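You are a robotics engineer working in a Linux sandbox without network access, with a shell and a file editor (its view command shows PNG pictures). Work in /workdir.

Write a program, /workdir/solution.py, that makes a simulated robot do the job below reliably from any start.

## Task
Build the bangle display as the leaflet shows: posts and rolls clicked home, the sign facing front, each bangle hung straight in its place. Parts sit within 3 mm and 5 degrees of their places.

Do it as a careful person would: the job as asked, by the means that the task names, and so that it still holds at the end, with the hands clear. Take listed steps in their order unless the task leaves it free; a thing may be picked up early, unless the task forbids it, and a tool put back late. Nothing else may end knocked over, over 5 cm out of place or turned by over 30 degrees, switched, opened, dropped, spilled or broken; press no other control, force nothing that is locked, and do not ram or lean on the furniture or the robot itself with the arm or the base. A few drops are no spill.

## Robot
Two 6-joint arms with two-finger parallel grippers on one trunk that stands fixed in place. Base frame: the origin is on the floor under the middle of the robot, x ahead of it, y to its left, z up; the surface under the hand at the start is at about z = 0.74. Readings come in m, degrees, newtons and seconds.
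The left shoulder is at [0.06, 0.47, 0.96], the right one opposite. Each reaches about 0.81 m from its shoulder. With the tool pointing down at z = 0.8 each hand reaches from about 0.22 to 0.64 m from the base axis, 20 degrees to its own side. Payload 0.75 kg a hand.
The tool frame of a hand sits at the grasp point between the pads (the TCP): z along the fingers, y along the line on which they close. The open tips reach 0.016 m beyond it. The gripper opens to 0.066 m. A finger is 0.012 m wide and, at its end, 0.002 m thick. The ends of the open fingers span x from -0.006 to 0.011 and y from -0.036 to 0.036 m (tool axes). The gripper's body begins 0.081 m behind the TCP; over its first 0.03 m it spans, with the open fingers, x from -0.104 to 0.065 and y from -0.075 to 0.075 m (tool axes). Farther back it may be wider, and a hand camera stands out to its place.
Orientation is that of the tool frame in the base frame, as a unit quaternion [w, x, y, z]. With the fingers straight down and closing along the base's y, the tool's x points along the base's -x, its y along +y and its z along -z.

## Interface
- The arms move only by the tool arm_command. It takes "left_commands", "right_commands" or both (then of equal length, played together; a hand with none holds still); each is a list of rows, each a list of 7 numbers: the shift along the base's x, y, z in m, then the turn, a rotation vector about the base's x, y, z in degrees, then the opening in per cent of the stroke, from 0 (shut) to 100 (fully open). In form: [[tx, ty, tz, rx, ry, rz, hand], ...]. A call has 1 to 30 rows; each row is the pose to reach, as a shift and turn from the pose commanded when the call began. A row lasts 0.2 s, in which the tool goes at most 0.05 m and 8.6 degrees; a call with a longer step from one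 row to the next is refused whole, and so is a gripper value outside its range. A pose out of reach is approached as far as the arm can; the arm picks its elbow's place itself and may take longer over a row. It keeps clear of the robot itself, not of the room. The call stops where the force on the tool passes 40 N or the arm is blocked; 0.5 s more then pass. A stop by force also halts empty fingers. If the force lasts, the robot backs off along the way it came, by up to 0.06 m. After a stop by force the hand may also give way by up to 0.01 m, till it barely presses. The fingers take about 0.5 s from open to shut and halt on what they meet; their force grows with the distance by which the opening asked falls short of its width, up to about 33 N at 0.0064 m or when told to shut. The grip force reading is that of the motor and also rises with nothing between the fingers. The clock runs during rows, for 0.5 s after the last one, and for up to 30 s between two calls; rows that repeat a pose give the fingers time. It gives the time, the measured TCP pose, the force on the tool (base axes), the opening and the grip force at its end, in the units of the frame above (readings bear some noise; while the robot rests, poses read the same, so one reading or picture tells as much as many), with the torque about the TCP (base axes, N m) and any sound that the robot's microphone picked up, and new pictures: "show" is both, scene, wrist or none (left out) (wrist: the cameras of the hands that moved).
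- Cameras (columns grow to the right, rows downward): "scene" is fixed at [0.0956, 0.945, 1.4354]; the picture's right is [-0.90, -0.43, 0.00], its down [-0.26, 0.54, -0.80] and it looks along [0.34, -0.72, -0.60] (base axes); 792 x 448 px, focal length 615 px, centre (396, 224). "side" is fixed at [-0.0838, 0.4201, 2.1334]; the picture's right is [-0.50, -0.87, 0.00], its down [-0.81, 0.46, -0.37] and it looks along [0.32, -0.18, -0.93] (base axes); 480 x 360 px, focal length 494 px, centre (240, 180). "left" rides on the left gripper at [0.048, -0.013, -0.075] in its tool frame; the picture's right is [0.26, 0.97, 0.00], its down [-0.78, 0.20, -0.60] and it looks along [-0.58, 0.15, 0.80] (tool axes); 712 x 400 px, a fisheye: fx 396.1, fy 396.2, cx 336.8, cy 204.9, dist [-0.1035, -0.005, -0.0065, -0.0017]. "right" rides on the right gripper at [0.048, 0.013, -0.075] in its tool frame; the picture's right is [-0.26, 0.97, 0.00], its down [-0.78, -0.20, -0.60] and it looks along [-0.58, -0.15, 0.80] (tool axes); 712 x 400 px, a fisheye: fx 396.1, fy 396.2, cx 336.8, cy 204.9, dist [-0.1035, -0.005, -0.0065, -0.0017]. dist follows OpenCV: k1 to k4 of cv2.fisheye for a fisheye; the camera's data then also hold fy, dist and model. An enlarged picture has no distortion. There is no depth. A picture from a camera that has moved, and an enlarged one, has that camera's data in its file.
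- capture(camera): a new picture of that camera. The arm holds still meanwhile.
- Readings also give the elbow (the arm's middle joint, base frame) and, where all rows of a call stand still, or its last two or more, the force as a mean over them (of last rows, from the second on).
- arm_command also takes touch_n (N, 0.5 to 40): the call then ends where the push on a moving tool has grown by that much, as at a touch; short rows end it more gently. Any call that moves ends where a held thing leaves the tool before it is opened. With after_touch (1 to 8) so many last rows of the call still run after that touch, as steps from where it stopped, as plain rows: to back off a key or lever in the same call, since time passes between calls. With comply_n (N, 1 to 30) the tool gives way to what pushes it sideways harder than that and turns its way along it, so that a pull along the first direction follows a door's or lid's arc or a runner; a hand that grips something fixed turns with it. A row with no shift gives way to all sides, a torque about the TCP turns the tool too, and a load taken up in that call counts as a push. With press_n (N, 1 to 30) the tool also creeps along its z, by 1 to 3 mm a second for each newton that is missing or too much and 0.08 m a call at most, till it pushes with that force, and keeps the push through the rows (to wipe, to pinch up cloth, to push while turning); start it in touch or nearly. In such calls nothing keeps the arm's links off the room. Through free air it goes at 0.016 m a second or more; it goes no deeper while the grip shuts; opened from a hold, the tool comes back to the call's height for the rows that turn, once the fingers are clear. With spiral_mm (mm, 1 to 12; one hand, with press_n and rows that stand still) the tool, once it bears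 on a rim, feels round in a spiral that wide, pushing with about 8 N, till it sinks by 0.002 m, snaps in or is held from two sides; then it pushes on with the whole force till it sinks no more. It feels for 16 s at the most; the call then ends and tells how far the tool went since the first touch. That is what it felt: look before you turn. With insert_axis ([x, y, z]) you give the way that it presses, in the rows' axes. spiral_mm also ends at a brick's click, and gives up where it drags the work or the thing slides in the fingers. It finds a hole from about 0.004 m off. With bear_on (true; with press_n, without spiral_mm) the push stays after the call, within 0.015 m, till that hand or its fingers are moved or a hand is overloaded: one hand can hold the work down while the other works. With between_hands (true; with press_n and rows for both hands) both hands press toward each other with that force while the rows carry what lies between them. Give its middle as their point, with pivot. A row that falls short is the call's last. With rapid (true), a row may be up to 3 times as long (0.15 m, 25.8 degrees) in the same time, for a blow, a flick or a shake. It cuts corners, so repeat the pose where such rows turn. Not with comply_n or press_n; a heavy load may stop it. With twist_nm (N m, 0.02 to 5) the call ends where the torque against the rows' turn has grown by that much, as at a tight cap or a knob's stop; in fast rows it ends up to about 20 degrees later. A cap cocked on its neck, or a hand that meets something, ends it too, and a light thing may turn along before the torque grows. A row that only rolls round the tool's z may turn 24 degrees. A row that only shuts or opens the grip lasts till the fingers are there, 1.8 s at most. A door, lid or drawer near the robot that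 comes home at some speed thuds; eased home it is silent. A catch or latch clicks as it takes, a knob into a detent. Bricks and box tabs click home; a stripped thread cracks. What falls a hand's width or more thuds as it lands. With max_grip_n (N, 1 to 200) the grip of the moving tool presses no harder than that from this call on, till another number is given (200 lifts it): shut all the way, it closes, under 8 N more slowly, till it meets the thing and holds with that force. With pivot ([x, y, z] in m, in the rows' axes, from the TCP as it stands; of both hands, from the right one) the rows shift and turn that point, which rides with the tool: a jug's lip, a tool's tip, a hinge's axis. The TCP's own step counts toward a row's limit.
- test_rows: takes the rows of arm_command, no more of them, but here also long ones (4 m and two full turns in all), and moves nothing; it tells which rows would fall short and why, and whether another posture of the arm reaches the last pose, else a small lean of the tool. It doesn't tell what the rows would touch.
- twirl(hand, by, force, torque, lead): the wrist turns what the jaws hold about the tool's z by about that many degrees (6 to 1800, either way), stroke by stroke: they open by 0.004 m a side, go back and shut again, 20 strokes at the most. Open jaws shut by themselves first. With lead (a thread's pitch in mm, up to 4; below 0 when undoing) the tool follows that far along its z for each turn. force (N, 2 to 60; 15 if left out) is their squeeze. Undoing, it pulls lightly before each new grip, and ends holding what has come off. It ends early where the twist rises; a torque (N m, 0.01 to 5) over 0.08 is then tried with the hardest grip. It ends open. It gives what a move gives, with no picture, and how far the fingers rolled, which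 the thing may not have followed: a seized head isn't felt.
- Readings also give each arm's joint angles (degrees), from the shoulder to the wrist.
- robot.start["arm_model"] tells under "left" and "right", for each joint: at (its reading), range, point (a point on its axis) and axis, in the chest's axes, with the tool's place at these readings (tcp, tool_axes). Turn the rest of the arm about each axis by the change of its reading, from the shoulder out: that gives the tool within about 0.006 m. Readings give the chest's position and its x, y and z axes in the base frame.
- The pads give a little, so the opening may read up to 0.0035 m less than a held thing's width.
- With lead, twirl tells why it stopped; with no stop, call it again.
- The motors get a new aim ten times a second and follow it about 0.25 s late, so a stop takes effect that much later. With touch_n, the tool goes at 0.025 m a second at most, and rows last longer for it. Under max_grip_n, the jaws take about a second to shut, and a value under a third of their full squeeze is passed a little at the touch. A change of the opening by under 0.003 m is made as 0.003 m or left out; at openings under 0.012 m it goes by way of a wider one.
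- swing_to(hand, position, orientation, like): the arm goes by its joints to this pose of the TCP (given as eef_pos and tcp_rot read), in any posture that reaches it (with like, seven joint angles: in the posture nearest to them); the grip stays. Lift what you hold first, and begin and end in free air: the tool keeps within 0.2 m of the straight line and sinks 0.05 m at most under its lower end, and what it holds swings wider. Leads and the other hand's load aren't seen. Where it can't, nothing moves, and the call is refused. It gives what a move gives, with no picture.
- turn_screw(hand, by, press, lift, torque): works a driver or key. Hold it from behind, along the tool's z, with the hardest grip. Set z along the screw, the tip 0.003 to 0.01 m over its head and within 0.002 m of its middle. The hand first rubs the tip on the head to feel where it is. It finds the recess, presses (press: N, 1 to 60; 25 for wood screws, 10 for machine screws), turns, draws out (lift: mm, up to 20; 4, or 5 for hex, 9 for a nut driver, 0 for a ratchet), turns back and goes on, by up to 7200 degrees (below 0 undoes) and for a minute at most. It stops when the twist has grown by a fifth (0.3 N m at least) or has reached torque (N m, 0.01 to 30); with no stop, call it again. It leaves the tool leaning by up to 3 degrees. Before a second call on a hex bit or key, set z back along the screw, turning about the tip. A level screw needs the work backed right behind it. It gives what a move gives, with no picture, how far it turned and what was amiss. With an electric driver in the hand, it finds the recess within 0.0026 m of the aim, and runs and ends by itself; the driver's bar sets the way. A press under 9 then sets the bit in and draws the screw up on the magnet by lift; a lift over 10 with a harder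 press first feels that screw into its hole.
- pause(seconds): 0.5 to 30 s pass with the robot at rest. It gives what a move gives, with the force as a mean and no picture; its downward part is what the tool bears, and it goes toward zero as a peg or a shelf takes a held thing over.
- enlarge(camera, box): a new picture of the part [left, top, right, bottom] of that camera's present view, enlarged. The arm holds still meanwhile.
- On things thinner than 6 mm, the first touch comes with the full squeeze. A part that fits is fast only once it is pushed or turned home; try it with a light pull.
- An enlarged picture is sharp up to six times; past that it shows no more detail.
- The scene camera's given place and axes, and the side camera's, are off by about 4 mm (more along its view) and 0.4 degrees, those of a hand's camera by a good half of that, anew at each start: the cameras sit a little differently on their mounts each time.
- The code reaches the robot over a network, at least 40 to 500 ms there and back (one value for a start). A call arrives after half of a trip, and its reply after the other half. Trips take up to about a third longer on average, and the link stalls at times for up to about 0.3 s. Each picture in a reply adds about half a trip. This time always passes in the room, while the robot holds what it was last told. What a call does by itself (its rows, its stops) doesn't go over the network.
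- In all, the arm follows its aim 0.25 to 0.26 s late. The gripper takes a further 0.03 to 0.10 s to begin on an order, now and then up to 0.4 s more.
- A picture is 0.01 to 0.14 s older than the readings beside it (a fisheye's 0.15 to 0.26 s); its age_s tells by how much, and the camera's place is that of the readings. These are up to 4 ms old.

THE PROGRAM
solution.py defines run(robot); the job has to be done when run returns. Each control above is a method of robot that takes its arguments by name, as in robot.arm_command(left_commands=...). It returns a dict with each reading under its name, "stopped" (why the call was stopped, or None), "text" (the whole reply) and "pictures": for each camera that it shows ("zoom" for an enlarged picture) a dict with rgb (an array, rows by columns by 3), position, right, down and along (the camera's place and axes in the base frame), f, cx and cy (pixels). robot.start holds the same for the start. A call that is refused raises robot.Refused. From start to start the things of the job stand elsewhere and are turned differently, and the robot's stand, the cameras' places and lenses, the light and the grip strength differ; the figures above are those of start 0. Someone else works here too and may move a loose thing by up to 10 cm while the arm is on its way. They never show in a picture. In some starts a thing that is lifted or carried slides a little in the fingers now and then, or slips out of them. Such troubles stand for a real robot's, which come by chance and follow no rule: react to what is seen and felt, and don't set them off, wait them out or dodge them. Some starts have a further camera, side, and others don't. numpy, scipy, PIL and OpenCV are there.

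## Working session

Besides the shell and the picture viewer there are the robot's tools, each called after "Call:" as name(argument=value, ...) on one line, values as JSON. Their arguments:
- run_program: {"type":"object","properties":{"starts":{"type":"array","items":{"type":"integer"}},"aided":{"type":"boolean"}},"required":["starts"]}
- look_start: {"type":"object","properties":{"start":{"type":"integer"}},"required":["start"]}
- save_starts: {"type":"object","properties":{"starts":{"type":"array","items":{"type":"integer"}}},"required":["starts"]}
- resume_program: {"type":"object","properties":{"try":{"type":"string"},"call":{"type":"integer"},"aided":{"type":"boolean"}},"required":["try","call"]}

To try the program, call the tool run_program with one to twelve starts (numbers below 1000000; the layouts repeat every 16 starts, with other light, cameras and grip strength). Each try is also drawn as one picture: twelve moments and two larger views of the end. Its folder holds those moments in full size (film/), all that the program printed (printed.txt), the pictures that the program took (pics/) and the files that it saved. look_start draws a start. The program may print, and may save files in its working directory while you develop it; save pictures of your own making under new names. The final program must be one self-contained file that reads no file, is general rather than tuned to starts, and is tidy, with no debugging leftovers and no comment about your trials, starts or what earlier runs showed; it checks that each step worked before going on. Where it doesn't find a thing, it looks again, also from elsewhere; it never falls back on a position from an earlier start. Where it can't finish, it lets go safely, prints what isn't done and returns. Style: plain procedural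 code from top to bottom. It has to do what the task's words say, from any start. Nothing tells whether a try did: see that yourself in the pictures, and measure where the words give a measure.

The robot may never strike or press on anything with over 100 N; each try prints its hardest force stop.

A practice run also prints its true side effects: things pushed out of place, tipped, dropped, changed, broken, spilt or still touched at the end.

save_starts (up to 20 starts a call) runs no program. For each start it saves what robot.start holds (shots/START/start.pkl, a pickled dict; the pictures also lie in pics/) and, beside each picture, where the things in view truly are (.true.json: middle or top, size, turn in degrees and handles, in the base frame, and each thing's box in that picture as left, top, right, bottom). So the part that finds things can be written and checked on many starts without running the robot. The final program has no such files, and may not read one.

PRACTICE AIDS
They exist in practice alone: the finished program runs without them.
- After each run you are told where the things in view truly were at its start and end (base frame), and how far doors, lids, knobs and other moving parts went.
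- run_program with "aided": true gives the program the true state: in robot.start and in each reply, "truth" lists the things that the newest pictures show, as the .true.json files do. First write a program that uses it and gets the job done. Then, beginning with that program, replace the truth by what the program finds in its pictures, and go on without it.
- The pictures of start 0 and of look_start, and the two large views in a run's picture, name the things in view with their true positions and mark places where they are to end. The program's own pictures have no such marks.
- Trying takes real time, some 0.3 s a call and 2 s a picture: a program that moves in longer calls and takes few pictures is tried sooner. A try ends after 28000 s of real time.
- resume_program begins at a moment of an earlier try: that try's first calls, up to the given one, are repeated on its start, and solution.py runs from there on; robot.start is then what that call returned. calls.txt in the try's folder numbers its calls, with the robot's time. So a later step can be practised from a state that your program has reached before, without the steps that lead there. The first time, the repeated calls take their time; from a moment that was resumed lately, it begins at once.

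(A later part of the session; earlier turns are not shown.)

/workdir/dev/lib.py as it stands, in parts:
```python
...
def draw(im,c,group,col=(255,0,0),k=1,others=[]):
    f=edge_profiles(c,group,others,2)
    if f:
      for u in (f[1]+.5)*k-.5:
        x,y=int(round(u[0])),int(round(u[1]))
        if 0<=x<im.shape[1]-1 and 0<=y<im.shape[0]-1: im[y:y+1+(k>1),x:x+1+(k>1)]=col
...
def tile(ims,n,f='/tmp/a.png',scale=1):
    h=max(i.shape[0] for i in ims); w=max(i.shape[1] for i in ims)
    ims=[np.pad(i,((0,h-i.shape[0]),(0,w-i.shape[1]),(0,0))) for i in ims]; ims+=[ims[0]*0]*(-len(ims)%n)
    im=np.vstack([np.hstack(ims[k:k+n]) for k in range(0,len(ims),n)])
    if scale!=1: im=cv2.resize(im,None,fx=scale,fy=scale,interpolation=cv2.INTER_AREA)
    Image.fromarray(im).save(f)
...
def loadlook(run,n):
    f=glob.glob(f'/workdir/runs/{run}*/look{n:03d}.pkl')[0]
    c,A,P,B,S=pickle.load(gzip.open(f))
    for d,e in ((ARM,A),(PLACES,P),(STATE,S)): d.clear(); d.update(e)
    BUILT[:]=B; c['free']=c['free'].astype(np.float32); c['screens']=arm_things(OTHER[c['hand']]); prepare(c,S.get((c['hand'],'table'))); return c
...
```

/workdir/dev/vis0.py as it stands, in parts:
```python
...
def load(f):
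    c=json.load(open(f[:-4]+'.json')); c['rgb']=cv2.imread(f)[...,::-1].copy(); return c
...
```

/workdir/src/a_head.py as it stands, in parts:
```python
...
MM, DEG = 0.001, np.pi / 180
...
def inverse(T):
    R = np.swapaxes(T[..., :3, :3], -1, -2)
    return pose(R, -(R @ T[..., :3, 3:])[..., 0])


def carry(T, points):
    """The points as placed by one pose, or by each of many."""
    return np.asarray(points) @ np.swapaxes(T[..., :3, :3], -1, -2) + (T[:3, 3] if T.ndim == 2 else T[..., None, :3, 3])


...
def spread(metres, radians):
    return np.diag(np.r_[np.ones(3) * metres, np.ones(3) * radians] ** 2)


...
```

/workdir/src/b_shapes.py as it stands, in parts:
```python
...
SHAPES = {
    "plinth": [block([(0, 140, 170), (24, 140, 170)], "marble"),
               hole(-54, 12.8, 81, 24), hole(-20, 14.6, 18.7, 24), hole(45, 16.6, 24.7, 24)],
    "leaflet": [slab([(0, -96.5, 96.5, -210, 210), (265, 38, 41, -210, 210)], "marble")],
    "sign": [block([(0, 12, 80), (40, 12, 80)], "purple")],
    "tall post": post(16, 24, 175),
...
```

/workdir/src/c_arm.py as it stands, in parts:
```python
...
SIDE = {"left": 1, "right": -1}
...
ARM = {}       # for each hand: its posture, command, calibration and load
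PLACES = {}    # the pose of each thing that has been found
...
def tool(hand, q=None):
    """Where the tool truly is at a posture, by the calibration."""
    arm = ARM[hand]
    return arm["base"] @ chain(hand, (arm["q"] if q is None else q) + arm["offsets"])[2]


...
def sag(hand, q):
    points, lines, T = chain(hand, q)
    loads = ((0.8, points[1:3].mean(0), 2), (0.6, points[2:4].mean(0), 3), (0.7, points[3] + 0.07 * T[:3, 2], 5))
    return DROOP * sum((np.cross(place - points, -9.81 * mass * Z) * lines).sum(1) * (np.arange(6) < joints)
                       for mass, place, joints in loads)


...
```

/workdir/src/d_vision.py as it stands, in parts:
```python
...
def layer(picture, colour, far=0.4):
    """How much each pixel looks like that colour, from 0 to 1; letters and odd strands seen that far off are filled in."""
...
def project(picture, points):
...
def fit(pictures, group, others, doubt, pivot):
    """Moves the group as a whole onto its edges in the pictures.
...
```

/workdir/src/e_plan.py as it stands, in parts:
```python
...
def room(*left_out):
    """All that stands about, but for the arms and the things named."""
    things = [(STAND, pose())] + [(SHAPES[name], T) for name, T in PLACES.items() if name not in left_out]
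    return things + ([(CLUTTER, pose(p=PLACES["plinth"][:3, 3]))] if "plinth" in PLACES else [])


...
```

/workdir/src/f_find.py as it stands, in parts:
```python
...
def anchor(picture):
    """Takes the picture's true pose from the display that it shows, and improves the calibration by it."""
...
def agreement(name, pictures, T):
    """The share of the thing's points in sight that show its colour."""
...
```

```bash
cd /workdir && cat > dev/slips.py <<'E'
exec(open('/workdir/dev/lib.py').read())
for run in sorted(glob.glob(f'/workdir/runs/{sys.argv[1]}*')):
    R=pickle.load(open(run+'/replies.pkl','rb')); prev={}; last={}; print('==',run[14:])
    for (n,name,kw,r,A),nxt in zip(R,R[1:]):
        th={t['name']:t for t in r.get('truth') or []}; B=nxt[4]; heldnow=set()
        for h in SIDE:
            nm=A[h]['held']; tn={'sign':'name sign'}.get(nm,nm); heldnow|={tn,{'sign':'name sign'}.get(B[h]['held'],B[h]['held'])}
            if nm and tn in th:
                ARM[h]=dict(B[h],offsets=prev.get((h,nm),(0,B[h]))[1]['offsets'],base=prev.get((h,nm),(0,B[h]))[1]['base']); c=carry(inverse(tool(h)),np.array(th[tn]['centre']))
                if (h,nm) in prev and np.linalg.norm(c-prev[h,nm][0])>.0028:
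                    k=[x for x in kw if x.endswith('commands')]
                    print(' ',n,'slip',h,nm,((c-prev[h,nm][0])*1e3).round(),'from',(prev[h,nm][0]*1e3).round(),f"w{prev[h,nm][2]*1e3:.1f}->{r[h+'_width']*1e3:.1f} g{r[h+'_grip_force']:.0f}",k and k[0][0]+str(len(kw[k[0]])))
                prev[h,nm]=(c,ARM[h],r[h+'_width'])
            for key in [k for k in prev if k[0]==h and k[1]!=nm]: del prev[key]
        for tn,t in th.items():
            if tn not in heldnow and tn in last and np.linalg.norm(np.array(t['centre'])-last[tn][0])>.0035 and not last[tn][1]: print(' ',n,'MOVED',tn,last[tn][0],t['centre'],t['tilt'])
            last[tn]=(t['centre'],tn in heldnow)
E
python3 dev/slips.py 013 | sed 's/  */ /g' | cut -c1-150
```

```text
== 013_start100
 77 slip left short post [ 7. 11. 1.] from [31. -6. 24.] w17.0->17.0 g33 l30
 78 slip left short post [ 3. -5. 1.] from [38. 5. 25.] w17.0->17.0 g33 l8
 123 slip right tall post [4. 7. 5.] from [22. -8. 10.] w22.9->22.9 g33 r30
 124 slip right tall post [-2. -3. -1.] from [27. -0. 15.] w22.9->22.9 g33 r12
 137 slip left tall post [11. -4. 11.] from [-18. 5. 8.] w22.9->22.9 g33 l30
 138 slip left tall post [-4. -4. 1.] from [-8. 1. 19.] w22.9->22.9 g33 l19
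 296 slip left blue bangle [ 1. 2. -4.] from [ 3. -28. 13.] w9.1->9.1 g33 l23
 309 slip right blue bangle [ 7. -1. 6.] from [ -7. -28. 24.] w9.4->9.4 g33 r29
 348 slip left orange bangle [-3. -2. -5.] from [ 3. -28. 16.] w9.4->9.4 g33 l30
 349 slip left orange bangle [-1. -3. 2.] from [ 0. -30. 11.] w9.4->9.4 g33 l24
 388 slip left green bangle [ 8. -8. -1.] from [ 0. 37. 14.] w8.6->8.6 g33 l30
 389 slip left green bangle [-1. -0. -3.] from [ 8. 29. 13.] w8.6->8.6 g33 l13
 402 slip right green bangle [ 3. -3. 4.] from [ -2. -14. 39.] w9.8->9.8 g33 r30
 403 slip right green bangle [2. 2. 0.] from [ 1. -17. 43.] w9.8->9.8 g33 r22
 443 slip right pink bangle [9. 0. 7.] from [ -5. -34. 11.] w9.1->9.1 g33 r30
 444 slip right pink bangle [ 2. 2. -1.] from [ 4. -34. 19.] w9.1->9.1 g33 r9
 457 slip left pink bangle [ 3. -1. -1.] from [ 3. 23. 38.] w9.3->9.3 g34 l30
== 013_start101
 34 slip left sign [-7. 10. 1.] from [16. -2. 21.] w10.8->10.8 g33 l22
 272 slip right tall post [ 0. -4. 2.] from [66. 2. 27.] w23.0->23.0 g33 r30
 306 slip right tall post [-4. 0. 7.] from [70. -1. 29.] w23.0->23.0 g33 r30
 307 slip right tall post [ 2. 0. -5.] from [65. -1. 37.] w23.0->23.0 g33 r11
 308 slip right tall post [ 1. 0. -4.] from [67. -1. 32.] w23.0->23.0 g34 r6
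 348 slip right tall post [ 3. -1. 0.] from [69. 0. 29.] w23.0->23.0 g33 r8
 365 slip right tall post [-3. 2. 3.] from [71. -1. 29.] w23.0->23.0 g33 r30
 367 slip right tall post [ 1. -0. -3.] from [68. 1. 32.] w23.0->23.0 g33 r6
 425 slip right tall post [-2. -2. 3.] from [68. -2. 29.] w23.0->23.2 g33 r3
 426 slip right tall post [ 1. 2. -3.] from [66. -4. 31.] w23.2->23.0 g33 r4
 562 slip left blue bangle [ 3. -2. -2.] from [ 2. -32. 12.] w9.7->9.7 g33 l27
 760 slip left orange bangle [-0. 0. -4.] from [ 4. -32. 15.] w8.6->8.6 g33 l30
 864 slip right pink bangle [3. 0. 2.] from [ -0. -33. 14.] w9.7->9.7 g33 r26
== 013_start103
 34 slip left sign [ 3. -0. 1.] from [-1. -2. 23.] w10.8->10.8 g33 l20
 110 slip left short post [-5. 0. -2.] from [ 9. -3. 16.] w17.5->17.7 g33 l3
 205 slip right tall post [-3. -3. 3.] from [66. -3. 26.] w23.0->23.7 g33 r3
 206 slip right tall post [ 1. 3. -3.] from [64. -6. 29.] w23.7->23.0 g33 r4
 265 MOVED cream roll [0.668, -0.233, 0.759] [0.729, -0.24, 0.759] 0
 309 slip right cream roll [2. 2. 1.] from [-25. 3. 40.] w24.8->24.6 g33 r4
 380 slip right orange bangle [-2. 2. -2.] from [ 7. 33. 12.] w9.0->8.7 g33 r30
 502 slip left pink bangle [ 1. -3. 1.] from [ 3. 19. 38.] w9.2->9.2 g33 l28
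== 013_start104
 34 slip left sign [ 8. 6. -4.] from [10. 4. 26.] w10.9->10.9 g33 l30
 131 MOVED short post [0.408, 0.217, 0.747] [0.412, 0.215, 0.747] 90
 195 MOVED short post [0.412, 0.215, 0.747] [0.413, 0.211, 0.747] 90
 260 MOVED short post [0.413, 0.211, 0.747] [0.415, 0.208, 0.747] 90
 293 slip left short post [-2. 11. 3.] from [20. -8. 37.] w16.7->16.7 g33 l30
 294 slip left short post [ 6. -0. 2.] from [19. 3. 40.] w16.7->16.7 g33 l24
 380 slip right tall post [-3. 0. -1.] from [26. 2. 24.] w22.9->22.9 g33 r30
 438 slip left black roll [-3. 0. -3.] from [32. 6. 19.] w24.8->24.8 g33 l30
 439 slip left black roll [-4. 1. 3.] from [29. 6. 16.] w24.8->24.8 g33 l15
 474 slip right cream roll [-2. -3. 1.] from [ 3. 3. 19.] w24.5->24.5 g34 r19
 537 slip right blue bangle [ 5. -2. -3.] from [ 4. 34. 17.] w9.6->9.6 g34 r30
 538 slip right blue bangle [-5. -0. 3.] from [ 9. 33. 14.] w9.6->9.3 g32 r27
 736 slip right orange bangle [ 8. -3. 2.] from [-1. 36. 12.] w9.6->9.6 g33 r30
 811 slip right green bangle [ 2. -1. 2.] from [ 1. -19. 41.] w9.9->9.6 g33 r30
 812 slip right green bangle [ 1. 2. -1.] from [ 3. -20. 43.] w9.6->9.6 g33 r30
 859 slip right pink bangle [ 5. -1. 3.] from [-1. 34. 14.] w9.6->9.6 g34 r30
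== 013_start107
 75 slip left short post [-2. -1. -2.] from [12. 1. 20.] w16.7->16.7 g33 l30
 121 slip right tall post [ 4. -6. 1.] from [ 2. 3. 12.] w23.0->23.0 g33 r24
 158 MOVED name sign [0.55, 0.051, 0.77] [0.554, 0.055, 0.77] 0
 158 MOVED short post [0.584, 0.051, 0.8] [0.588, 0.054, 0.8] 0
 158 MOVED marble plinth [0.604, 0.051, 0.752] [0.608, 0.053, 0.752] 0
 180 slip left black roll [ 3. 0. -0.] from [-23. -5. 21.] w24.6->24.6 g33 l30
 225 slip right cream roll [-0. 1. -5.] from [45. -6. 38.] w24.6->24.6 g32 r30
 303 slip right blue bangle [-0. 3. 1.] from [ -2. -17. 31.] w9.2->9.2 g33 r25
 353 slip left orange bangle [-2. 2. 1.] from [ 7. -34. 11.] w8.4->8.4 g33 l30
 471 slip left pink bangle [3. 2. 2.] from [ 1. 17. 42.] w9.7->9.7 g33 l30
== 013_start108
 37 slip right sign [-2. 5. 1.] from [ 3. -4. 19.] w10.8->10.8 g31 r18
 55 slip left sign [-4. 3. 5.] from [ 3. -5. 35.] w10.8->10.8 g31 l30
 101 slip left short post [ 1. -4. 1.] from [-13. 3. 21.] w16.8->16.8 g31 l30
 144 slip right tall post [-2. 6. -1.] from [-19. -4. 10.] w23.0->23.0 g30 r29
 206 slip left tall post [ 0. -1. -3.] from [63. 3. 24.] w23.4->23.0 g31 l4
 272 slip right cream roll [-3. -4. -1.] from [ 1. 2. 16.] w24.4->24.4 g31 r28
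 334 slip left blue bangle [ 1. -3. 1.] from [ 2. 34. 14.] w8.6->8.6 g31 l30
 348 slip right blue bangle [-2. 3. 3.] from [ -1. -19. 35.] w9.6->9.4 g31 r21
 386 slip left orange bangle [ 2. -2. -4.] from [ 4. -32. 15.] w9.6->9.6 g31 l30
 544 slip right pink bangle [ 4. -0. 1.] from [ -0. -33. 13.] w8.6->8.6 g31 r30
== 013_start109
 34 slip left sign [4. 6. 1.] from [-1. -5. 22.] w10.8->10.8 g33 l24
 78 slip left short post [-6. -7. -2.] from [17. -2. 19.] w16.8->16.8 g33 l30
 121 slip right tall post [ 3. -3. -3.] from [-22. -4. 6.] w22.9->22.9 g34 r30
 122 slip right tall post [4. 5. 0.] from [-19. -7. 3.] w22.9->22.9 g33 r20
 135 slip left tall post [-11. -5. -9.] from [-9. 0. 21.] w22.9->22.9 g33 l30
 136 slip left tall post [ 3. 11. -1.] from [-20. -4. 13.] w22.9->22.9 g33 l30
 179 slip left black roll [ 2. -2. -0.] from [37. 8. 18.] w24.6->24.6 g33 l8
 277 slip left blue bangle [7. 7. 3.] from [ 1. 27. 10.] w8.5->8.5 g32 l30
 332 slip left orange bangle [4. 6. 3.] from [ 7. -39. 11.] w9.2->9.2 g33 l30
 377 slip left green bangle [-5. 1. -1.] from [ 7. -38. 14.] w8.5->8.5 g33 l30
 436 slip right pink bangle [-5. -0. -6.] from [ 9. 34. 12.] w8.9->8.9 g33 r23
 449 slip left pink bangle [ 1. 0. -3.] from [ 4. 12. 38.] w9.7->9.7 g32 l30
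== 013_start110
 32 slip right sign [-2. -8. -0.] from [-7. 4. 37.] w10.9->10.9 g30 r30
 77 slip left short post [2. 3. 1.] from [10. -2. 18.] w17.0->17.0 g30 l30
 120 slip right tall post [ 2. -2. -2.] from [-65. -0. 28.] w23.0->23.0 g30 r30
 121 slip right tall post [3. 0. 2.] from [-63. -2. 26.] w23.0->22.9 g30 r19
 142 slip right tall post [-0. -2. -2.] from [-59. 1. 30.] w23.4->23.0 g30 r4
 245 slip left cream roll [ 2. -2. 4.] from [-22. -4. 15.] w24.6->24.6 g30 l26
 306 slip left blue bangle [ 2. -2. -3.] from [ 3. -29. 13.] w9.1->9.1 g30 l30
 319 slip right blue bangle [-1. 0. 3.] from [ 1. -15. 41.] w9.8->9.8 g30 r30
 369 slip right orange bangle [-1. 1. 3.] from [ 2. 35. 12.] w9.8->9.8 g30 r12
 383 slip left orange bangle [-4. 4. -9.] from [ 7. 13. 38.] w8.6->8.6 g30 l30
 384 slip left orange bangle [2. 2. 4.] from [ 3. 16. 29.] w8.6->8.5 g30 l30
 385 slip left orange bangle [-2. 2. 2.] from [ 6. 18. 33.] w8.5->8.5 g30 l15
 432 slip left green bangle [ 3. -1. -2.] from [ 2. -30. 10.] w9.4->9.4 g30 l23
 494 slip right pink bangle [-1. -1. 6.] from [ 2. -33. 11.] w9.4->9.4 g30 r30
 508 slip left pink bangle [ 1. -3. 1.] from [ 2. 23. 41.] w9.6->9.6 g30 l30
 509 slip left pink bangle [-1. 3. 0.] from [ 3. 20. 42.] w9.6->9.6 g30 l9
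== 013_start96
 74 slip left short post [3. 3. 3.] from [ 9. 0. 14.] w16.8->16.8 g33 l30
 116 slip right tall post [ 5. -4. -0.] from [ 0. -0. 12.] w22.7->22.7 g33 r26
 217 slip right cream roll [27. 6. 1.] from [-6. 1. 38.] w24.5->25.2 g33 r30
 219 MOVED name sign [0.403, 0.148, 0.77] [0.406, 0.145, 0.77] 0
 232 slip right cream roll [-10. -3. 4.] from [23. 7. 40.] w24.8->24.8 g33 r10
 233 slip right cream roll [-11. 0. -1.] from [13. 4. 44.] w24.8->24.5 g34 r11
 235 slip right cream roll [-6. 0. -3.] from [ 1. 4. 43.] w24.5->24.5 g33 r8
 273 slip right cream roll [3. 1. 2.] from [-22. 5. 27.] w24.5->24.5 g33 r30
 325 slip left blue bangle [ 5. 2. -2.] from [ 0. 34. 14.] w8.8->8.8 g33 l30
 339 slip right blue bangle [ 5. -2. 3.] from [ -6. -26. 27.] w9.5->9.5 g33 r28
 387 slip left orange bangle [ 3. 8. -0.] from [-1. 30. 13.] w9.8->9.8 g33 l30
 388 slip left orange bangle [ 7. -8. -5.] from [ 2. 38. 13.] w9.8->9.5 g34 l30
 430 slip left green bangle [-3. -3. -5.] from [ 2. 35. 15.] w9.5->9.5 g33 l30
 487 slip left pink bangle [-5. -4. -1.] from [ 5. -28. 12.] w9.8->9.5 g33 l29
== 013_start97
 33 slip left sign [-13. -6. -3.] from [-4. 5. 21.] w10.9->10.9 g28 l30
 34 slip left sign [ 5. -7. -1.] from [-17. -1. 18.] w10.9->10.9 g28 l12
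 79 slip left short post [-0. 6. 4.] from [ 8. -4. 14.] w16.9->16.9 g28 l30
 80 slip left short post [7. 1. 3.] from [ 8. 2. 18.] w16.9->16.9 g29 l16
 117 slip right tall post [ 3. -1. 6.] from [18. -3. 8.] w22.9->22.9 g28 r30
 118 slip right tall post [-2. 1. -2.] from [21. -4. 14.] w22.9->22.9 g28 r6
 132 slip left tall post [12. 2. -0.] from [-21. 2. 16.] w22.9->22.9 g28 l30
 133 slip left tall post [-2. -8. 5.] from [-9. 3. 15.] w22.9->22.9 g28 l22
 173 slip left black roll [-1. -1. 4.] from [-44. 4. -3.] w24.7->24.7 g28 l30
 191 slip left black roll [ 1. 2. -2.] from [-46. 0. 5.] w25.5->25.1 g28 l4
 207 MOVED cream roll [0.612, -0.147, 0.759] [0.642, -0.065, 0.759] 0
 285 slip left blue bangle [ 7. -3. -2.] from [ 2. 39. 12.] w9.7->9.7 g28 l30
 299 slip right blue bangle [ 5. -2. 7.] from [ -7. -29. 24.] w10.0->10.0 g28 r30
 337 slip left orange bangle [-1. -2. -5.] from [ 1. -27. 15.] w9.6->9.5 g28 l30
 338 slip left orange bangle [-3. -5. 1.] from [ 0. -29. 10.] w9.5->8.8 g28 l30
 383 slip left green bangle [-1. -6. -4.] from [-1. 37. 13.] w8.8->8.8 g28 l20
 434 slip right pink bangle [5. 5. 3.] from [ -4. -33. 11.] w9.2->9.1 g28 r17
 449 slip left pink bangle [4. 1. 1.] from [-0. 22. 42.] w9.8->9.8 g28 l30
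== 013_start98
 73 slip left short post [ 0. -1. -3.] from [14. -5. 22.] w16.8->16.8 g33 l30
 113 slip right tall post [ 1. -5. -1.] from [62. -2. 26.] w22.9->22.9 g33 r30
 114 slip right tall post [ 3. -1. 2.] from [64. -7. 25.] w22.9->22.9 g33 r11
 148 MOVED black roll [0.644, 0.195, 0.753] [0.695, 0.16, 0.753] 88
 150 MOVED black roll [0.695, 0.16, 0.753] [0.737, 0.135, 0.753] 88
== 013_start99
 36 slip left sign [ 3. 2. -1.] from [ 4. 1. 22.] w10.8->10.8 g33 l29
 107 slip right tall post [-1. -3. 1.] from [25. 4. 24.] w23.0->23.0 g33 r30
 155 slip left black roll [-1. 3. -1.] from [ 2. -1. 16.] w24.5->24.5 g33 l30
 156 slip left black roll [-0. -4. -2.] from [ 1. 2. 15.] w24.5->24.5 g33 l19
 256 slip right blue bangle [-3. 1. 1.] from [ 8. 32. 15.] w9.4->9.4 g33 r24
 329 slip left green bangle [-1. 1. -3.] from [ 4. 32. 14.] w9.7->9.7 g33 l30
 342 slip right green bangle [2. 2. 2.] from [ 5. -19. 37.] w9.7->9.7 g33 r30
 384 slip right pink bangle [5. 0. 4.] from [ -1. -33. 10.] w8.6->8.6 g33 r30
```

```bash
cd /workdir && ls runs/013_start100 | grep -vE "^(o[0-9]|look|state)" ; dev/lg 013_start100 137 185 'anchor|found|survey'
```

```text
calls.txt
film
film.png
log.txt
pics
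printed.txt
replies.pkl
solution.py
140 ease 2 [-0.13 -0.61 -0.29]mm [-0.2 0.28 -0.03]deg trim [-0.06 -0.11 -0.09 -0.34 -0.12 0.3]
145 refine tall post 2 0.92 [0.99 0.25 1.27]mm [0.57 0.9 0.72]deg o145_014
145 observed tall post [-1.25 -0.26 23.39]mm [0.65 1.36 0.46]deg truth ([0.55, 0.049, 0.86], -90.0, 1)
151 ease 6 [-0.23 -2.39 0.07]mm [-0.25 0.07 -0.3]deg trim [-0.1 -0.05 0.25 0.2 0.2 -0.17]
152 bear 1 7 part-seat [1.78 -4.09 14.14]mm [-0.63 -0.63 -0.29]deg F[-2.2 2.8 6.1] w22.9
153 bear 2 10 part-seat [1.35 -3.28 13.72]mm [-0.9 -0.49 -0.47]deg F[-3.2 5.1 8.4] w22.9
154 bear 2 10 part-seat [2.01 -3.01 13.68]mm [-0.83 -0.36 -0.15]deg F[-4.7 4.7 7.8] w22.9
155 bear 2 10 part-seat [3.52 -3.31 13.57]mm [-0.64 -0.37 -0.02]deg F[-3. 3.5 7.8] w22.9
156 bear 2 10 part-seat [3.31 -3.04 13.36]mm [-0.48 -0.11 -0.46]deg F[-4.8 5.4 7.6] w22.9
157 bear 2 10 part-seat [4.74 -2.49 13.1]mm [-0.33 -0.55 -0.1]deg F[-4.5 5.7 7.4] w22.9
157 SETBACK the tall post does not go in
157 free_hands t=452
160 build_in tall post t=465
160 put tall post t=465
163 ease 2 [0.56 0.39 0.82]mm [0.03 0.02 -0.1]deg trim [-0.02 -0.14 -0.14 -0.17 -0.09 0.3]
168 refine tall post 2 0.94 [-6.03 -0.27 1.69]mm [0.02 3.26 -0.76]deg o168_015
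168 observed tall post [-7.32 0.74 24.2]mm [0.37 3.52 -0.96]deg truth ([0.547, 0.051, 0.861], -91.0, 4)
169 ease 1 [1.09 -0.7 1.42]mm [0.01 -0.07 -0.02]deg trim [-0.02 -0.14 -0.14 -0.17 -0.09 0.3]
173 refine tall post 2 0.89 [0.05 -0.08 -0.31]mm [-0.07 -0.09 0.11]deg o173_016
173 observed tall post [1.01 -2.49 27.53]mm [-0.16 -0.32 0.02]deg truth ([0.55, 0.048, 0.864], -90.0, 0)
179 ease 6 [-0.67 0.28 -0.44]mm [0.1 0.24 0.02]deg trim [-0.06 -0.21 0.58 0.14 0.17 -0.05]
180 bear 1 7 part-seat [-1.1 0.17 4.68]mm [-0.13 0.1 0.12]deg F[-1.7 4.3 2.6] w22.9
181 bear 2 5 part-seat [-1.08 -0.31 1.55]mm [-0.2 0.24 0.2]deg F[-3.4 6.2 7.3] w22.9
182 bear 4 2 part-seat [-1.03 -0.57 1.35]mm [-0.55 0.33 0.52]deg F[-1. 3.1 8.4] w22.9
183 bear 6 2 part-seat [-1.44 -0.38 1.31]mm [-1.01 0.64 1.04]deg F[-0.5 1.2 10.9] w22.9
184 bear 8 2 part-seat [-1.92 -1.1 1.3]mm [-1.36 0.94 1.24]deg F[0.3 0.5 12.9] w22.9
185 bear 10 2 part-seat [-3.86 -1.87 1.07]mm [-1.93 1.75 1.56]deg F[0.4 2.4 17.6] w22.9
```

```bash
cd /workdir && grep -h " ease " runs/013*/log.txt | awk '{print $3}' | sort | uniq -c | tr '\n' ' '; cat > /tmp/t.py <<'E'
exec(open('/workdir/dev/lib.py').read())
run,a,b,h=sys.argv[1],int(sys.argv[2]),int(sys.argv[3]),sys.argv[4]
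R=pickle.load(open(glob.glob(f'/workdir/runs/{run}')[0]+'/replies.pkl','rb'))
for (n,name,kw,r,A),nxt in zip(R,R[1:]):
    if a<=n<=b:
        B=nxt[4][h]; ARM[h]=B; P=tool(h)@inverse(B['grasp'])
        print(n,len(kw.get(h+'_commands',[])),(P[:3,3]*1e3).round(1),'q',B['q']/DEG,'aim-q',(B['aim']-B['q']+sag(h,B['q']))/DEG,'way',B['way'].astype(int))
E
python3 /tmp/t.py 013_start100 145 152 left | sed 's/  */ /g';  python3 /tmp/t.py 013_start100 173 180 left | sed 's/  */ /g'
```

```text
    206 1     133 2     104 3      30 4      17 5      26 6      11 7 146 8 [545.3 43.6 767.2] q [-53.53 47.44 74.34 79.92 45. 73.85] aim-q [-0.26 0.36 0.06 0.44 -0.34 -0.71] way [-1 1 -1 1 -1 -1]
147 8 [545.3 44.7 768.3] q [-53.43 47.02 75.02 80.42 44.84 73.05] aim-q [-0.31 0.59 -0.14 0.36 -0.21 -0.37] way [-1 1 -1 1 -1 -1]
148 8 [545.6 44.7 767.4] q [-53.46 47.18 75. 80.76 44.82 73.05] aim-q [-0.3 0.54 -0.13 0.08 -0.09 -0.27] way [-1 1 -1 1 -1 -1]
149 8 [544.6 46.6 766.7] q [-53.39 46.99 75.37 80.55 44.8 73.07] aim-q [-0.37 0.72 -0.49 0.12 0.03 -0.19] way [-1 1 -1 1 -1 -1]
150 8 [545.1 47.8 767.2] q [-53.43 47.12 75.01 80.13 45.29 73.64] aim-q [-0.39 0.73 -0.38 0.5 -0.33 -0.67] way [-1 1 -1 1 -1 -1]
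151 8 [544.9 43.3 767.1] q [-53.49 47.22 74.85 80.49 44.63 73.18] aim-q [-0.35 0.66 -0.22 0.41 0.11 -0.52] way [-1 1 -1 1 -1 -1]
152 8 [547. 41.5 764.1] q [-53.56 47.84 74.79 82.02 44.73 71.36] aim-q [-0.26 1.29 0. -0.69 0.02 -0.17] way [-1 1 -1 -1 1 1]
174 9 [546.7 41.9 769.8] q [-54.04 48.38 74.76 85.37 46.91 68.51] aim-q [-0.24 0.53 -0.1 -0.12 -0.07 -0.07] way [-1 1 -1 1 -1 -1]
175 8 [544.2 45. 767.2] q [-54.05 48.29 75.12 84.67 47.06 69.04] aim-q [-0.22 0.58 -0.07 0.48 -0.06 -0.61] way [-1 1 -1 1 -1 -1]
176 8 [545.6 46. 766.4] q [-53.9 48.37 75.26 85.15 47.01 68.51] aim-q [-0.34 0.51 -0.08 0.39 0.03 -0.47] way [-1 1 -1 1 -1 -1]
177 8 [545.1 46.9 766.2] q [-54. 48.38 75.38 85.22 47.31 68.45] aim-q [-0.32 0.46 -0.16 0.37 -0.2 -0.42] way [-1 1 -1 1 -1 -1]
178 8 [546.1 43.4 769.2] q [-54.01 48.27 75.02 85.26 46.97 68.46] aim-q [-0.32 0.54 0.15 0.33 0.02 -0.39] way [-1 1 -1 1 -1 -1]
179 8 [544.4 45.9 766.6] q [-54.01 48.3 75.26 84.84 47.08 68.88] aim-q [-0.32 0.54 0.11 0.73 0.02 -0.79] way [-1 1 -1 1 -1 -1]
180 8 [544. 45.8 754.7] q [-54.07 49.64 75.36 86.26 47.12 66.6 ] aim-q [-0.26 0.52 -0.03 -0.39 -0.19 0.12] way [-1 1 -1 1 -1 -1]
```

```bash
cd /workdir && dev/lg 013_start101 55 125 'found|survey|ease|free_h'; ls runs/013_start101 | grep -E "^o(06|08|11|12)"
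```

```text
 58 anchor left True 0.56 [1.22 5.64 -1.74]mm [1.01 -0.81 0.68]deg 
 58 refine sign 2 0.87 [3.34 -1.15 -0.1]mm [0.27 0.19 -0.07]deg o058_005
 58 observed sign [0.56 0.1 -0.1]mm [0.27 0.19 0.33]deg truth ([0.401, 0.051, 0.77], -90.0, 0)
 58 build_in short post t=185
 58 locate short post t=185
 60 located short post [505. 210. 748.] err [-7. 5. 1.] z [0.52 0.85 -0.01] o060_006
 60 pick short post t=193
 60 choice left z [-0.25 -0.4 -0.88] y [0.85 -0.52 -0.] at [-12. 0. 61.] [-17. 50. 67. -28. 72. 114.]
 64 refine short post 1 0.00 [3.67 -0.57 0.21]mm [-0.06 1.14 -0.11]deg o064_007
 64 SETBACK the short post is not where it was
 83 build_in short post t=260
 83 locate short post t=260
 85 anchor left True 0.58 [-0.69 -0.02 -0.01]mm [0.07 0.07 -0.16]deg 
 85 located short post [505. 209. 749.] err [-7. 4. 2.] z [0.52 0.85 -0.01] o085_008
 85 pick short post t=266
 85 choice left z [-0.25 -0.4 -0.88] y [0.85 -0.52 -0.] at [-12. 0. 61.] [-17. 50. 67. -28. 72. 114.]
 88 refine short post 1 0.02 [4.11 -0.3 -1.67]mm [-0.8 -0.21 0.4]deg o088_009
 88 SETBACK the short post is not where it was
107 build_in short post t=335
107 locate short post t=335
109 anchor left True 0.79 [-10.6 7.9 9.22]mm [0.47 -0.41 0.17]deg 
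109 located short post [499. 220. 758.] err [-13. 15. 11.] z [0.51 0.86 0.01] o109_010
109 pick short post t=342
109 choice left z [-0.25 -0.38 -0.89] y [-0.86 0.51 0.03] at [0. 1. 64.] [-16. 48. 69. -26. 72. -67.]
112 refine short post 1 0.66 [7.18 -12.1 -5.35]mm [0.13 2.3 -0.71]deg o112_011
121 grip left 0 -> 17.0 32.8
121 SETBACK the grip missed the short post
121 let_go left t=377
122 grip left 33 -> 32.4 0.0
o060_006_short_post.jpg
o064_007_short_post.jpg
o085_008_short_post.jpg
o088_009_short_post.jpg
o112_011_short_post.jpg
```

```bash
cd /workdir && cat > dev/ov.py <<'E'
import sys,glob,cv2,numpy as np
ims=[cv2.imread(glob.glob(f'/workdir/runs/{sys.argv[1]}/o{t}*.jpg')[-1]) for t in sys.argv[2:]]
ims=[cv2.resize(i,None,fx=min(712/i.shape[1]*(2 if i.shape[1]>1000 else 1),1),fy=min(712/i.shape[1]*(2 if i.shape[1]>1000 else 1),1),interpolation=cv2.INTER_AREA) for i in ims]
rows=[];cur=[]
for i in ims:
    if sum(c.shape[1] for c in cur)+i.shape[1]>1440: rows.append(cur);cur=[]
    cur.append(i)
rows.append(cur); out=[]
for r in rows:
    h=max(i.shape[0] for i in r); im=np.hstack([np.pad(i,((0,h-i.shape[0]),(0,0),(0,0))) for i in r]); out.append(np.pad(im,((0,0),(0,1440-im.shape[1]),(0,0))))
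cv2.imwrite('/tmp/a.png',np.vstack(out))
E
python3 dev/ov.py 013_start101 060 109 064 112
```

```text
(no output)
```

View /tmp/a.png

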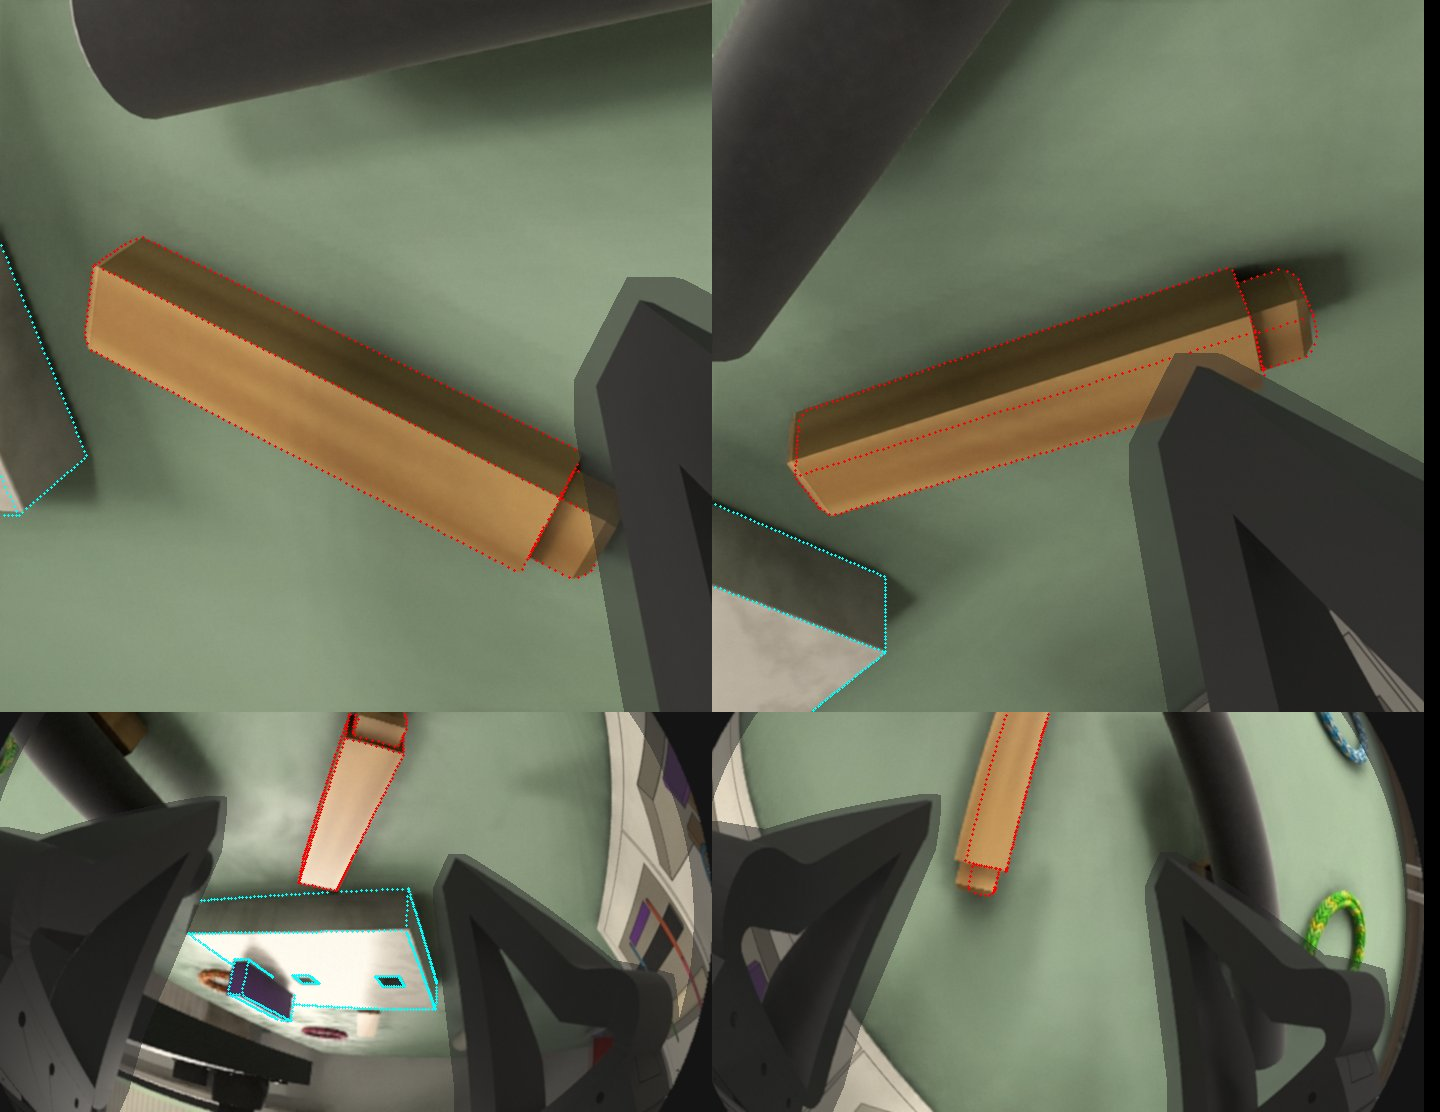

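```bash
cd /workdir && dev/lg 013_start101 262 310 'found|survey|free_h'; dev/lg 013_start101 585 700 'found|survey|free_h|ease|grip' | head -50
```

```text
263 located tall post [424. -168. 747.] err [-1. -0. -1.] z [-0.26 -0.96 0.] o263_023
263 pick tall post t=801
263 choice right z [0.06 0.23 -0.97] y [0.96 -0.26 -0.] at [-9. 0. 159.] [28. 23. 114. 17. 36. 116.]
265 refine tall post 1 0.95 [-0.04 1.01 1.]mm [-0.16 -0.23 -0.05]deg o265_024
269 ease 3 [0.19 -0.98 1.26]mm [0.12 -0.03 -0.34]deg trim [-0. -0.15 0.04 0.04 0.31 0.05]
270 grip right 0 -> 23.0 33.3
271 put tall post t=820
274 ease 1 [0.2 1.09 -0.67]mm [0.06 0.01 0.28]deg trim [0. 0. 0. 0. 0. 0.]
277 anchor left True 0.64 [-2.87 -0.78 -1.42]mm [-0.38 -0.68 -0.29]deg 
280 refine tall post 2 0.92 [0.52 1.21 -0.65]mm [0.11 0.28 -0.61]deg o280_025
280 observed tall post [1.25 -1.01 19.42]mm [-0.33 0.39 -0.44]deg truth ([0.501, 0.05, 0.857], 90.0, 0)
282 ease 2 [-0.25 -1.24 0.05]mm [-0.26 0.15 0.04]deg trim [0.04 -0.03 -0.21 -0.09 0.22 0.04]
285 anchor left True 0.66 [-1.73 -0.16 -1.61]mm [-0.18 -0.32 -0.1]deg 
285 SETBACK no view of the tall post
288 build_in tall post t=880
288 put tall post t=880
291 ease 2 [-0.63 0.44 0.49]mm [0.05 0.01 -0.01]deg trim [0.09 0.04 -0.37 -0.03 0.31 0.01]
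294 anchor left True 0.64 [-1.76 -0.22 -0.93]mm [-0.17 -0.35 -0.04]deg 
297 refine tall post 2 0.92 [0.39 -0.15 -2.03]mm [-0.05 -0.23 0.06]deg o297_026
297 observed tall post [0.63 -2.04 20.68]mm [-0.34 -0.1 -0.19]deg truth ([0.5, 0.049, 0.858], 90.0, 0)
298 ease 1 [0.12 0.72 1.68]mm [0.17 -0.08 0.06]deg trim [0.09 0.04 -0.37 -0.03 0.31 0.01]
302 anchor left True 0.63 [-1.87 -0.37 -1.02]mm [-0.22 -0.29 -0.07]deg 
302 SETBACK no view of the tall post
305 set_down tall post t=944
308 ease 2 [0.55 0.76 0.79]mm [0.29 0.24 0.09]deg trim [0. 0. 0. 0. 0. 0.]
308 let_go right t=957
309 grip right 39 -> 38.9 0.0
588 refine blue bangle 2 0.56 [-0.53 0.64 -0.55]mm [-0.42 -0.01 1.27]deg o588_056
590 refine blue bangle 3 0.53 [-0.46 0.71 -0.35]mm [-0.74 -0.01 1.57]deg o590_057
594 refine blue bangle 4 0.51 [-0.08 0.87 -0.11]mm [-0.96 -0.01 1.99]deg o594_058
597 refine blue bangle 5 0.54 [0.06 1.38 0.78]mm [-1.86 -0. 2.78]deg o597_059
597 SETBACK the blue bangle is not seen where it should be
599 build_in blue bangle t=1867
599 put blue bangle t=1867
605 refine blue bangle 2 0.63 [0.44 1.67 -0.3]mm [-0.99 -0. 3.39]deg o605_060
605 observed blue bangle [0.98 -56.1 10.15]mm [-0.79 -0.28 3.09]deg truth ([0.434, -0.05, 0.86], 2.0, 91)
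612 refine blue bangle 2 0.57 [-0. 1.16 0.06]mm [-0.87 0. 0.75]deg o612_061
615 refine blue bangle 3 0.55 [0.06 1.24 0.2]mm [-1. 0. 0.84]deg o615_062
618 refine blue bangle 4 0.56 [-0.32 1.32 -0.07]mm [-0.93 0. 1.08]deg o618_063
620 refine blue bangle 5 0.56 [-0.31 1.5 0.06]mm [-1. -0. 1.66]deg o620_064
620 SETBACK the blue bangle is not seen where it should be
622 set_down blue bangle t=1950
626 let_go right t=1983
647 build_in blue bangle t=2040
647 locate blue bangle t=2040
649 located blue bangle [500. -326. 745.] err [-1. -1. 0.] z [0.54 0.84 -0.] o649_065
649 pick blue bangle t=2046
649 choice right z [-0.23 -0.05 -0.97] y [-0.21 0.98 -0.] at [19. 12. 29.] [21. 48. 66. 1. 81. 5.]
651 refine blue bangle 1 0.77 [-0.37 -0.26 -1.06]mm [0.23 0.01 0.]deg o651_066
656 put blue bangle t=2063
665 refine blue bangle 2 0.78 [-2.07 0.69 -0.09]mm [0.04 0.01 -0.76]deg o665_067
665 observed blue bangle [-1.19 -57.03 11.5]mm [0.65 -0.25 -0.96]deg truth ([0.433, -0.053, 0.86], -2.0, 89)
672 refine blue bangle 2 0.69 [0.77 -0.66 -0.74]mm [-0.07 0.01 -0.75]deg o672_068
672 observed blue bangle [1.64 -0.65 6.02]mm [0.26 -0.36 -0.88]deg truth ([0.435, 0.004, 0.856], -1.0, 90)
677 let_go right t=2128
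687 refine blue bangle 2 0.83 [0.78 -0.45 -0.11]mm [-0.46 0.01 -5.61]deg o687_069
687 observed blue bangle [0.66 -0.38 -0.11]mm [-0.46 0.01 -5.6]deg truth ([0.435, 0.004, 0.849], -7.0, 89)
687 SETBACK the blue bangle sits badly
```

```bash
cd /workdir && python3 dev/ov.py 013_start101 588 612
```

```text
(no output)
```

View /tmp/a.png

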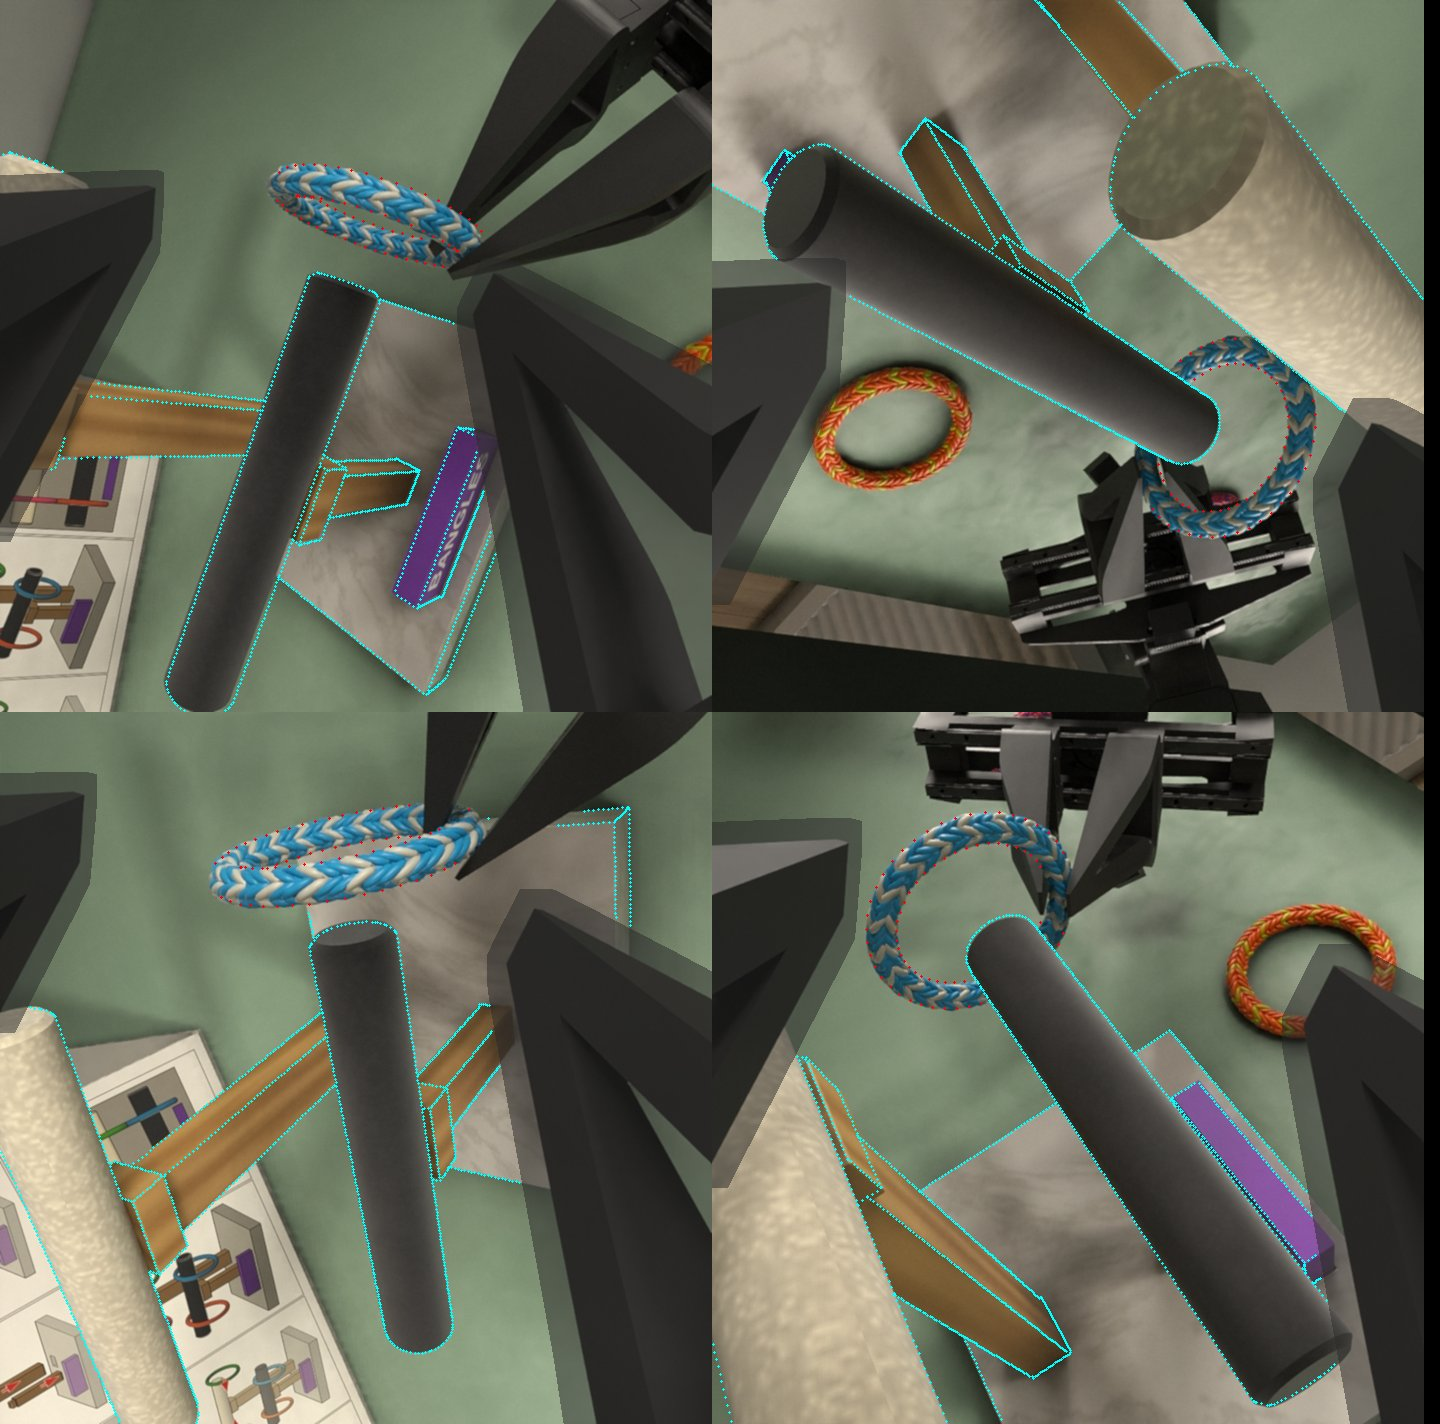

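```bash
cd /workdir && ls runs/013_start101/look{58,60,61}* | tr '\n' ' ' | sed 's/runs.013_start101.//g'; cat > /tmp/t.py <<'E'
exec(open('/workdir/dev/lib.py').read())
ims=[]
for n in map(int,sys.argv[3:]):
    c=loadlook(sys.argv[1],n); name=sys.argv[2]; anchor(c)
    T=PLACES[name]; m,share,_=fit([c],[(SHAPES[name],T)],room(name),spread(.003,2.5*DEG),T[:3,3]); T=m@T
    far=round(np.linalg.norm(c['T'][:3,3]-T[:3,3])*25+.5)/25
    print(n,round(share,2),round(agreement(name,[c],T),2),c['f'],far)
    u=project(c,T[:3,3]).astype(int); L=(layer(c,SHAPES[name][0]['colour'],far)[...,None]*[255,255,255]).astype(np.uint8); draw(L,c,[(SHAPES[name],T)])
    for im in (c['rgb'],L): ims.append(np.pad(im,((170,170),(170,170),(0,0)))[u[1]:u[1]+340,u[0]:u[0]+340])
tile(ims,4)
E
python3 /tmp/t.py 013_start101 "blue bangle" 585 588 609 612
```

```text
look581.pkl look585.pkl look588.pkl look603.pkl look605.pkl look609.pkl look612.pkl look615.pkl look618.pkl 585 0.46 1.0 535.5 0.2
588 0.76 1.0 855.9 0.36
609 0.45 1.0 712.7 0.24
612 0.74 1.0 768.4 0.28
```

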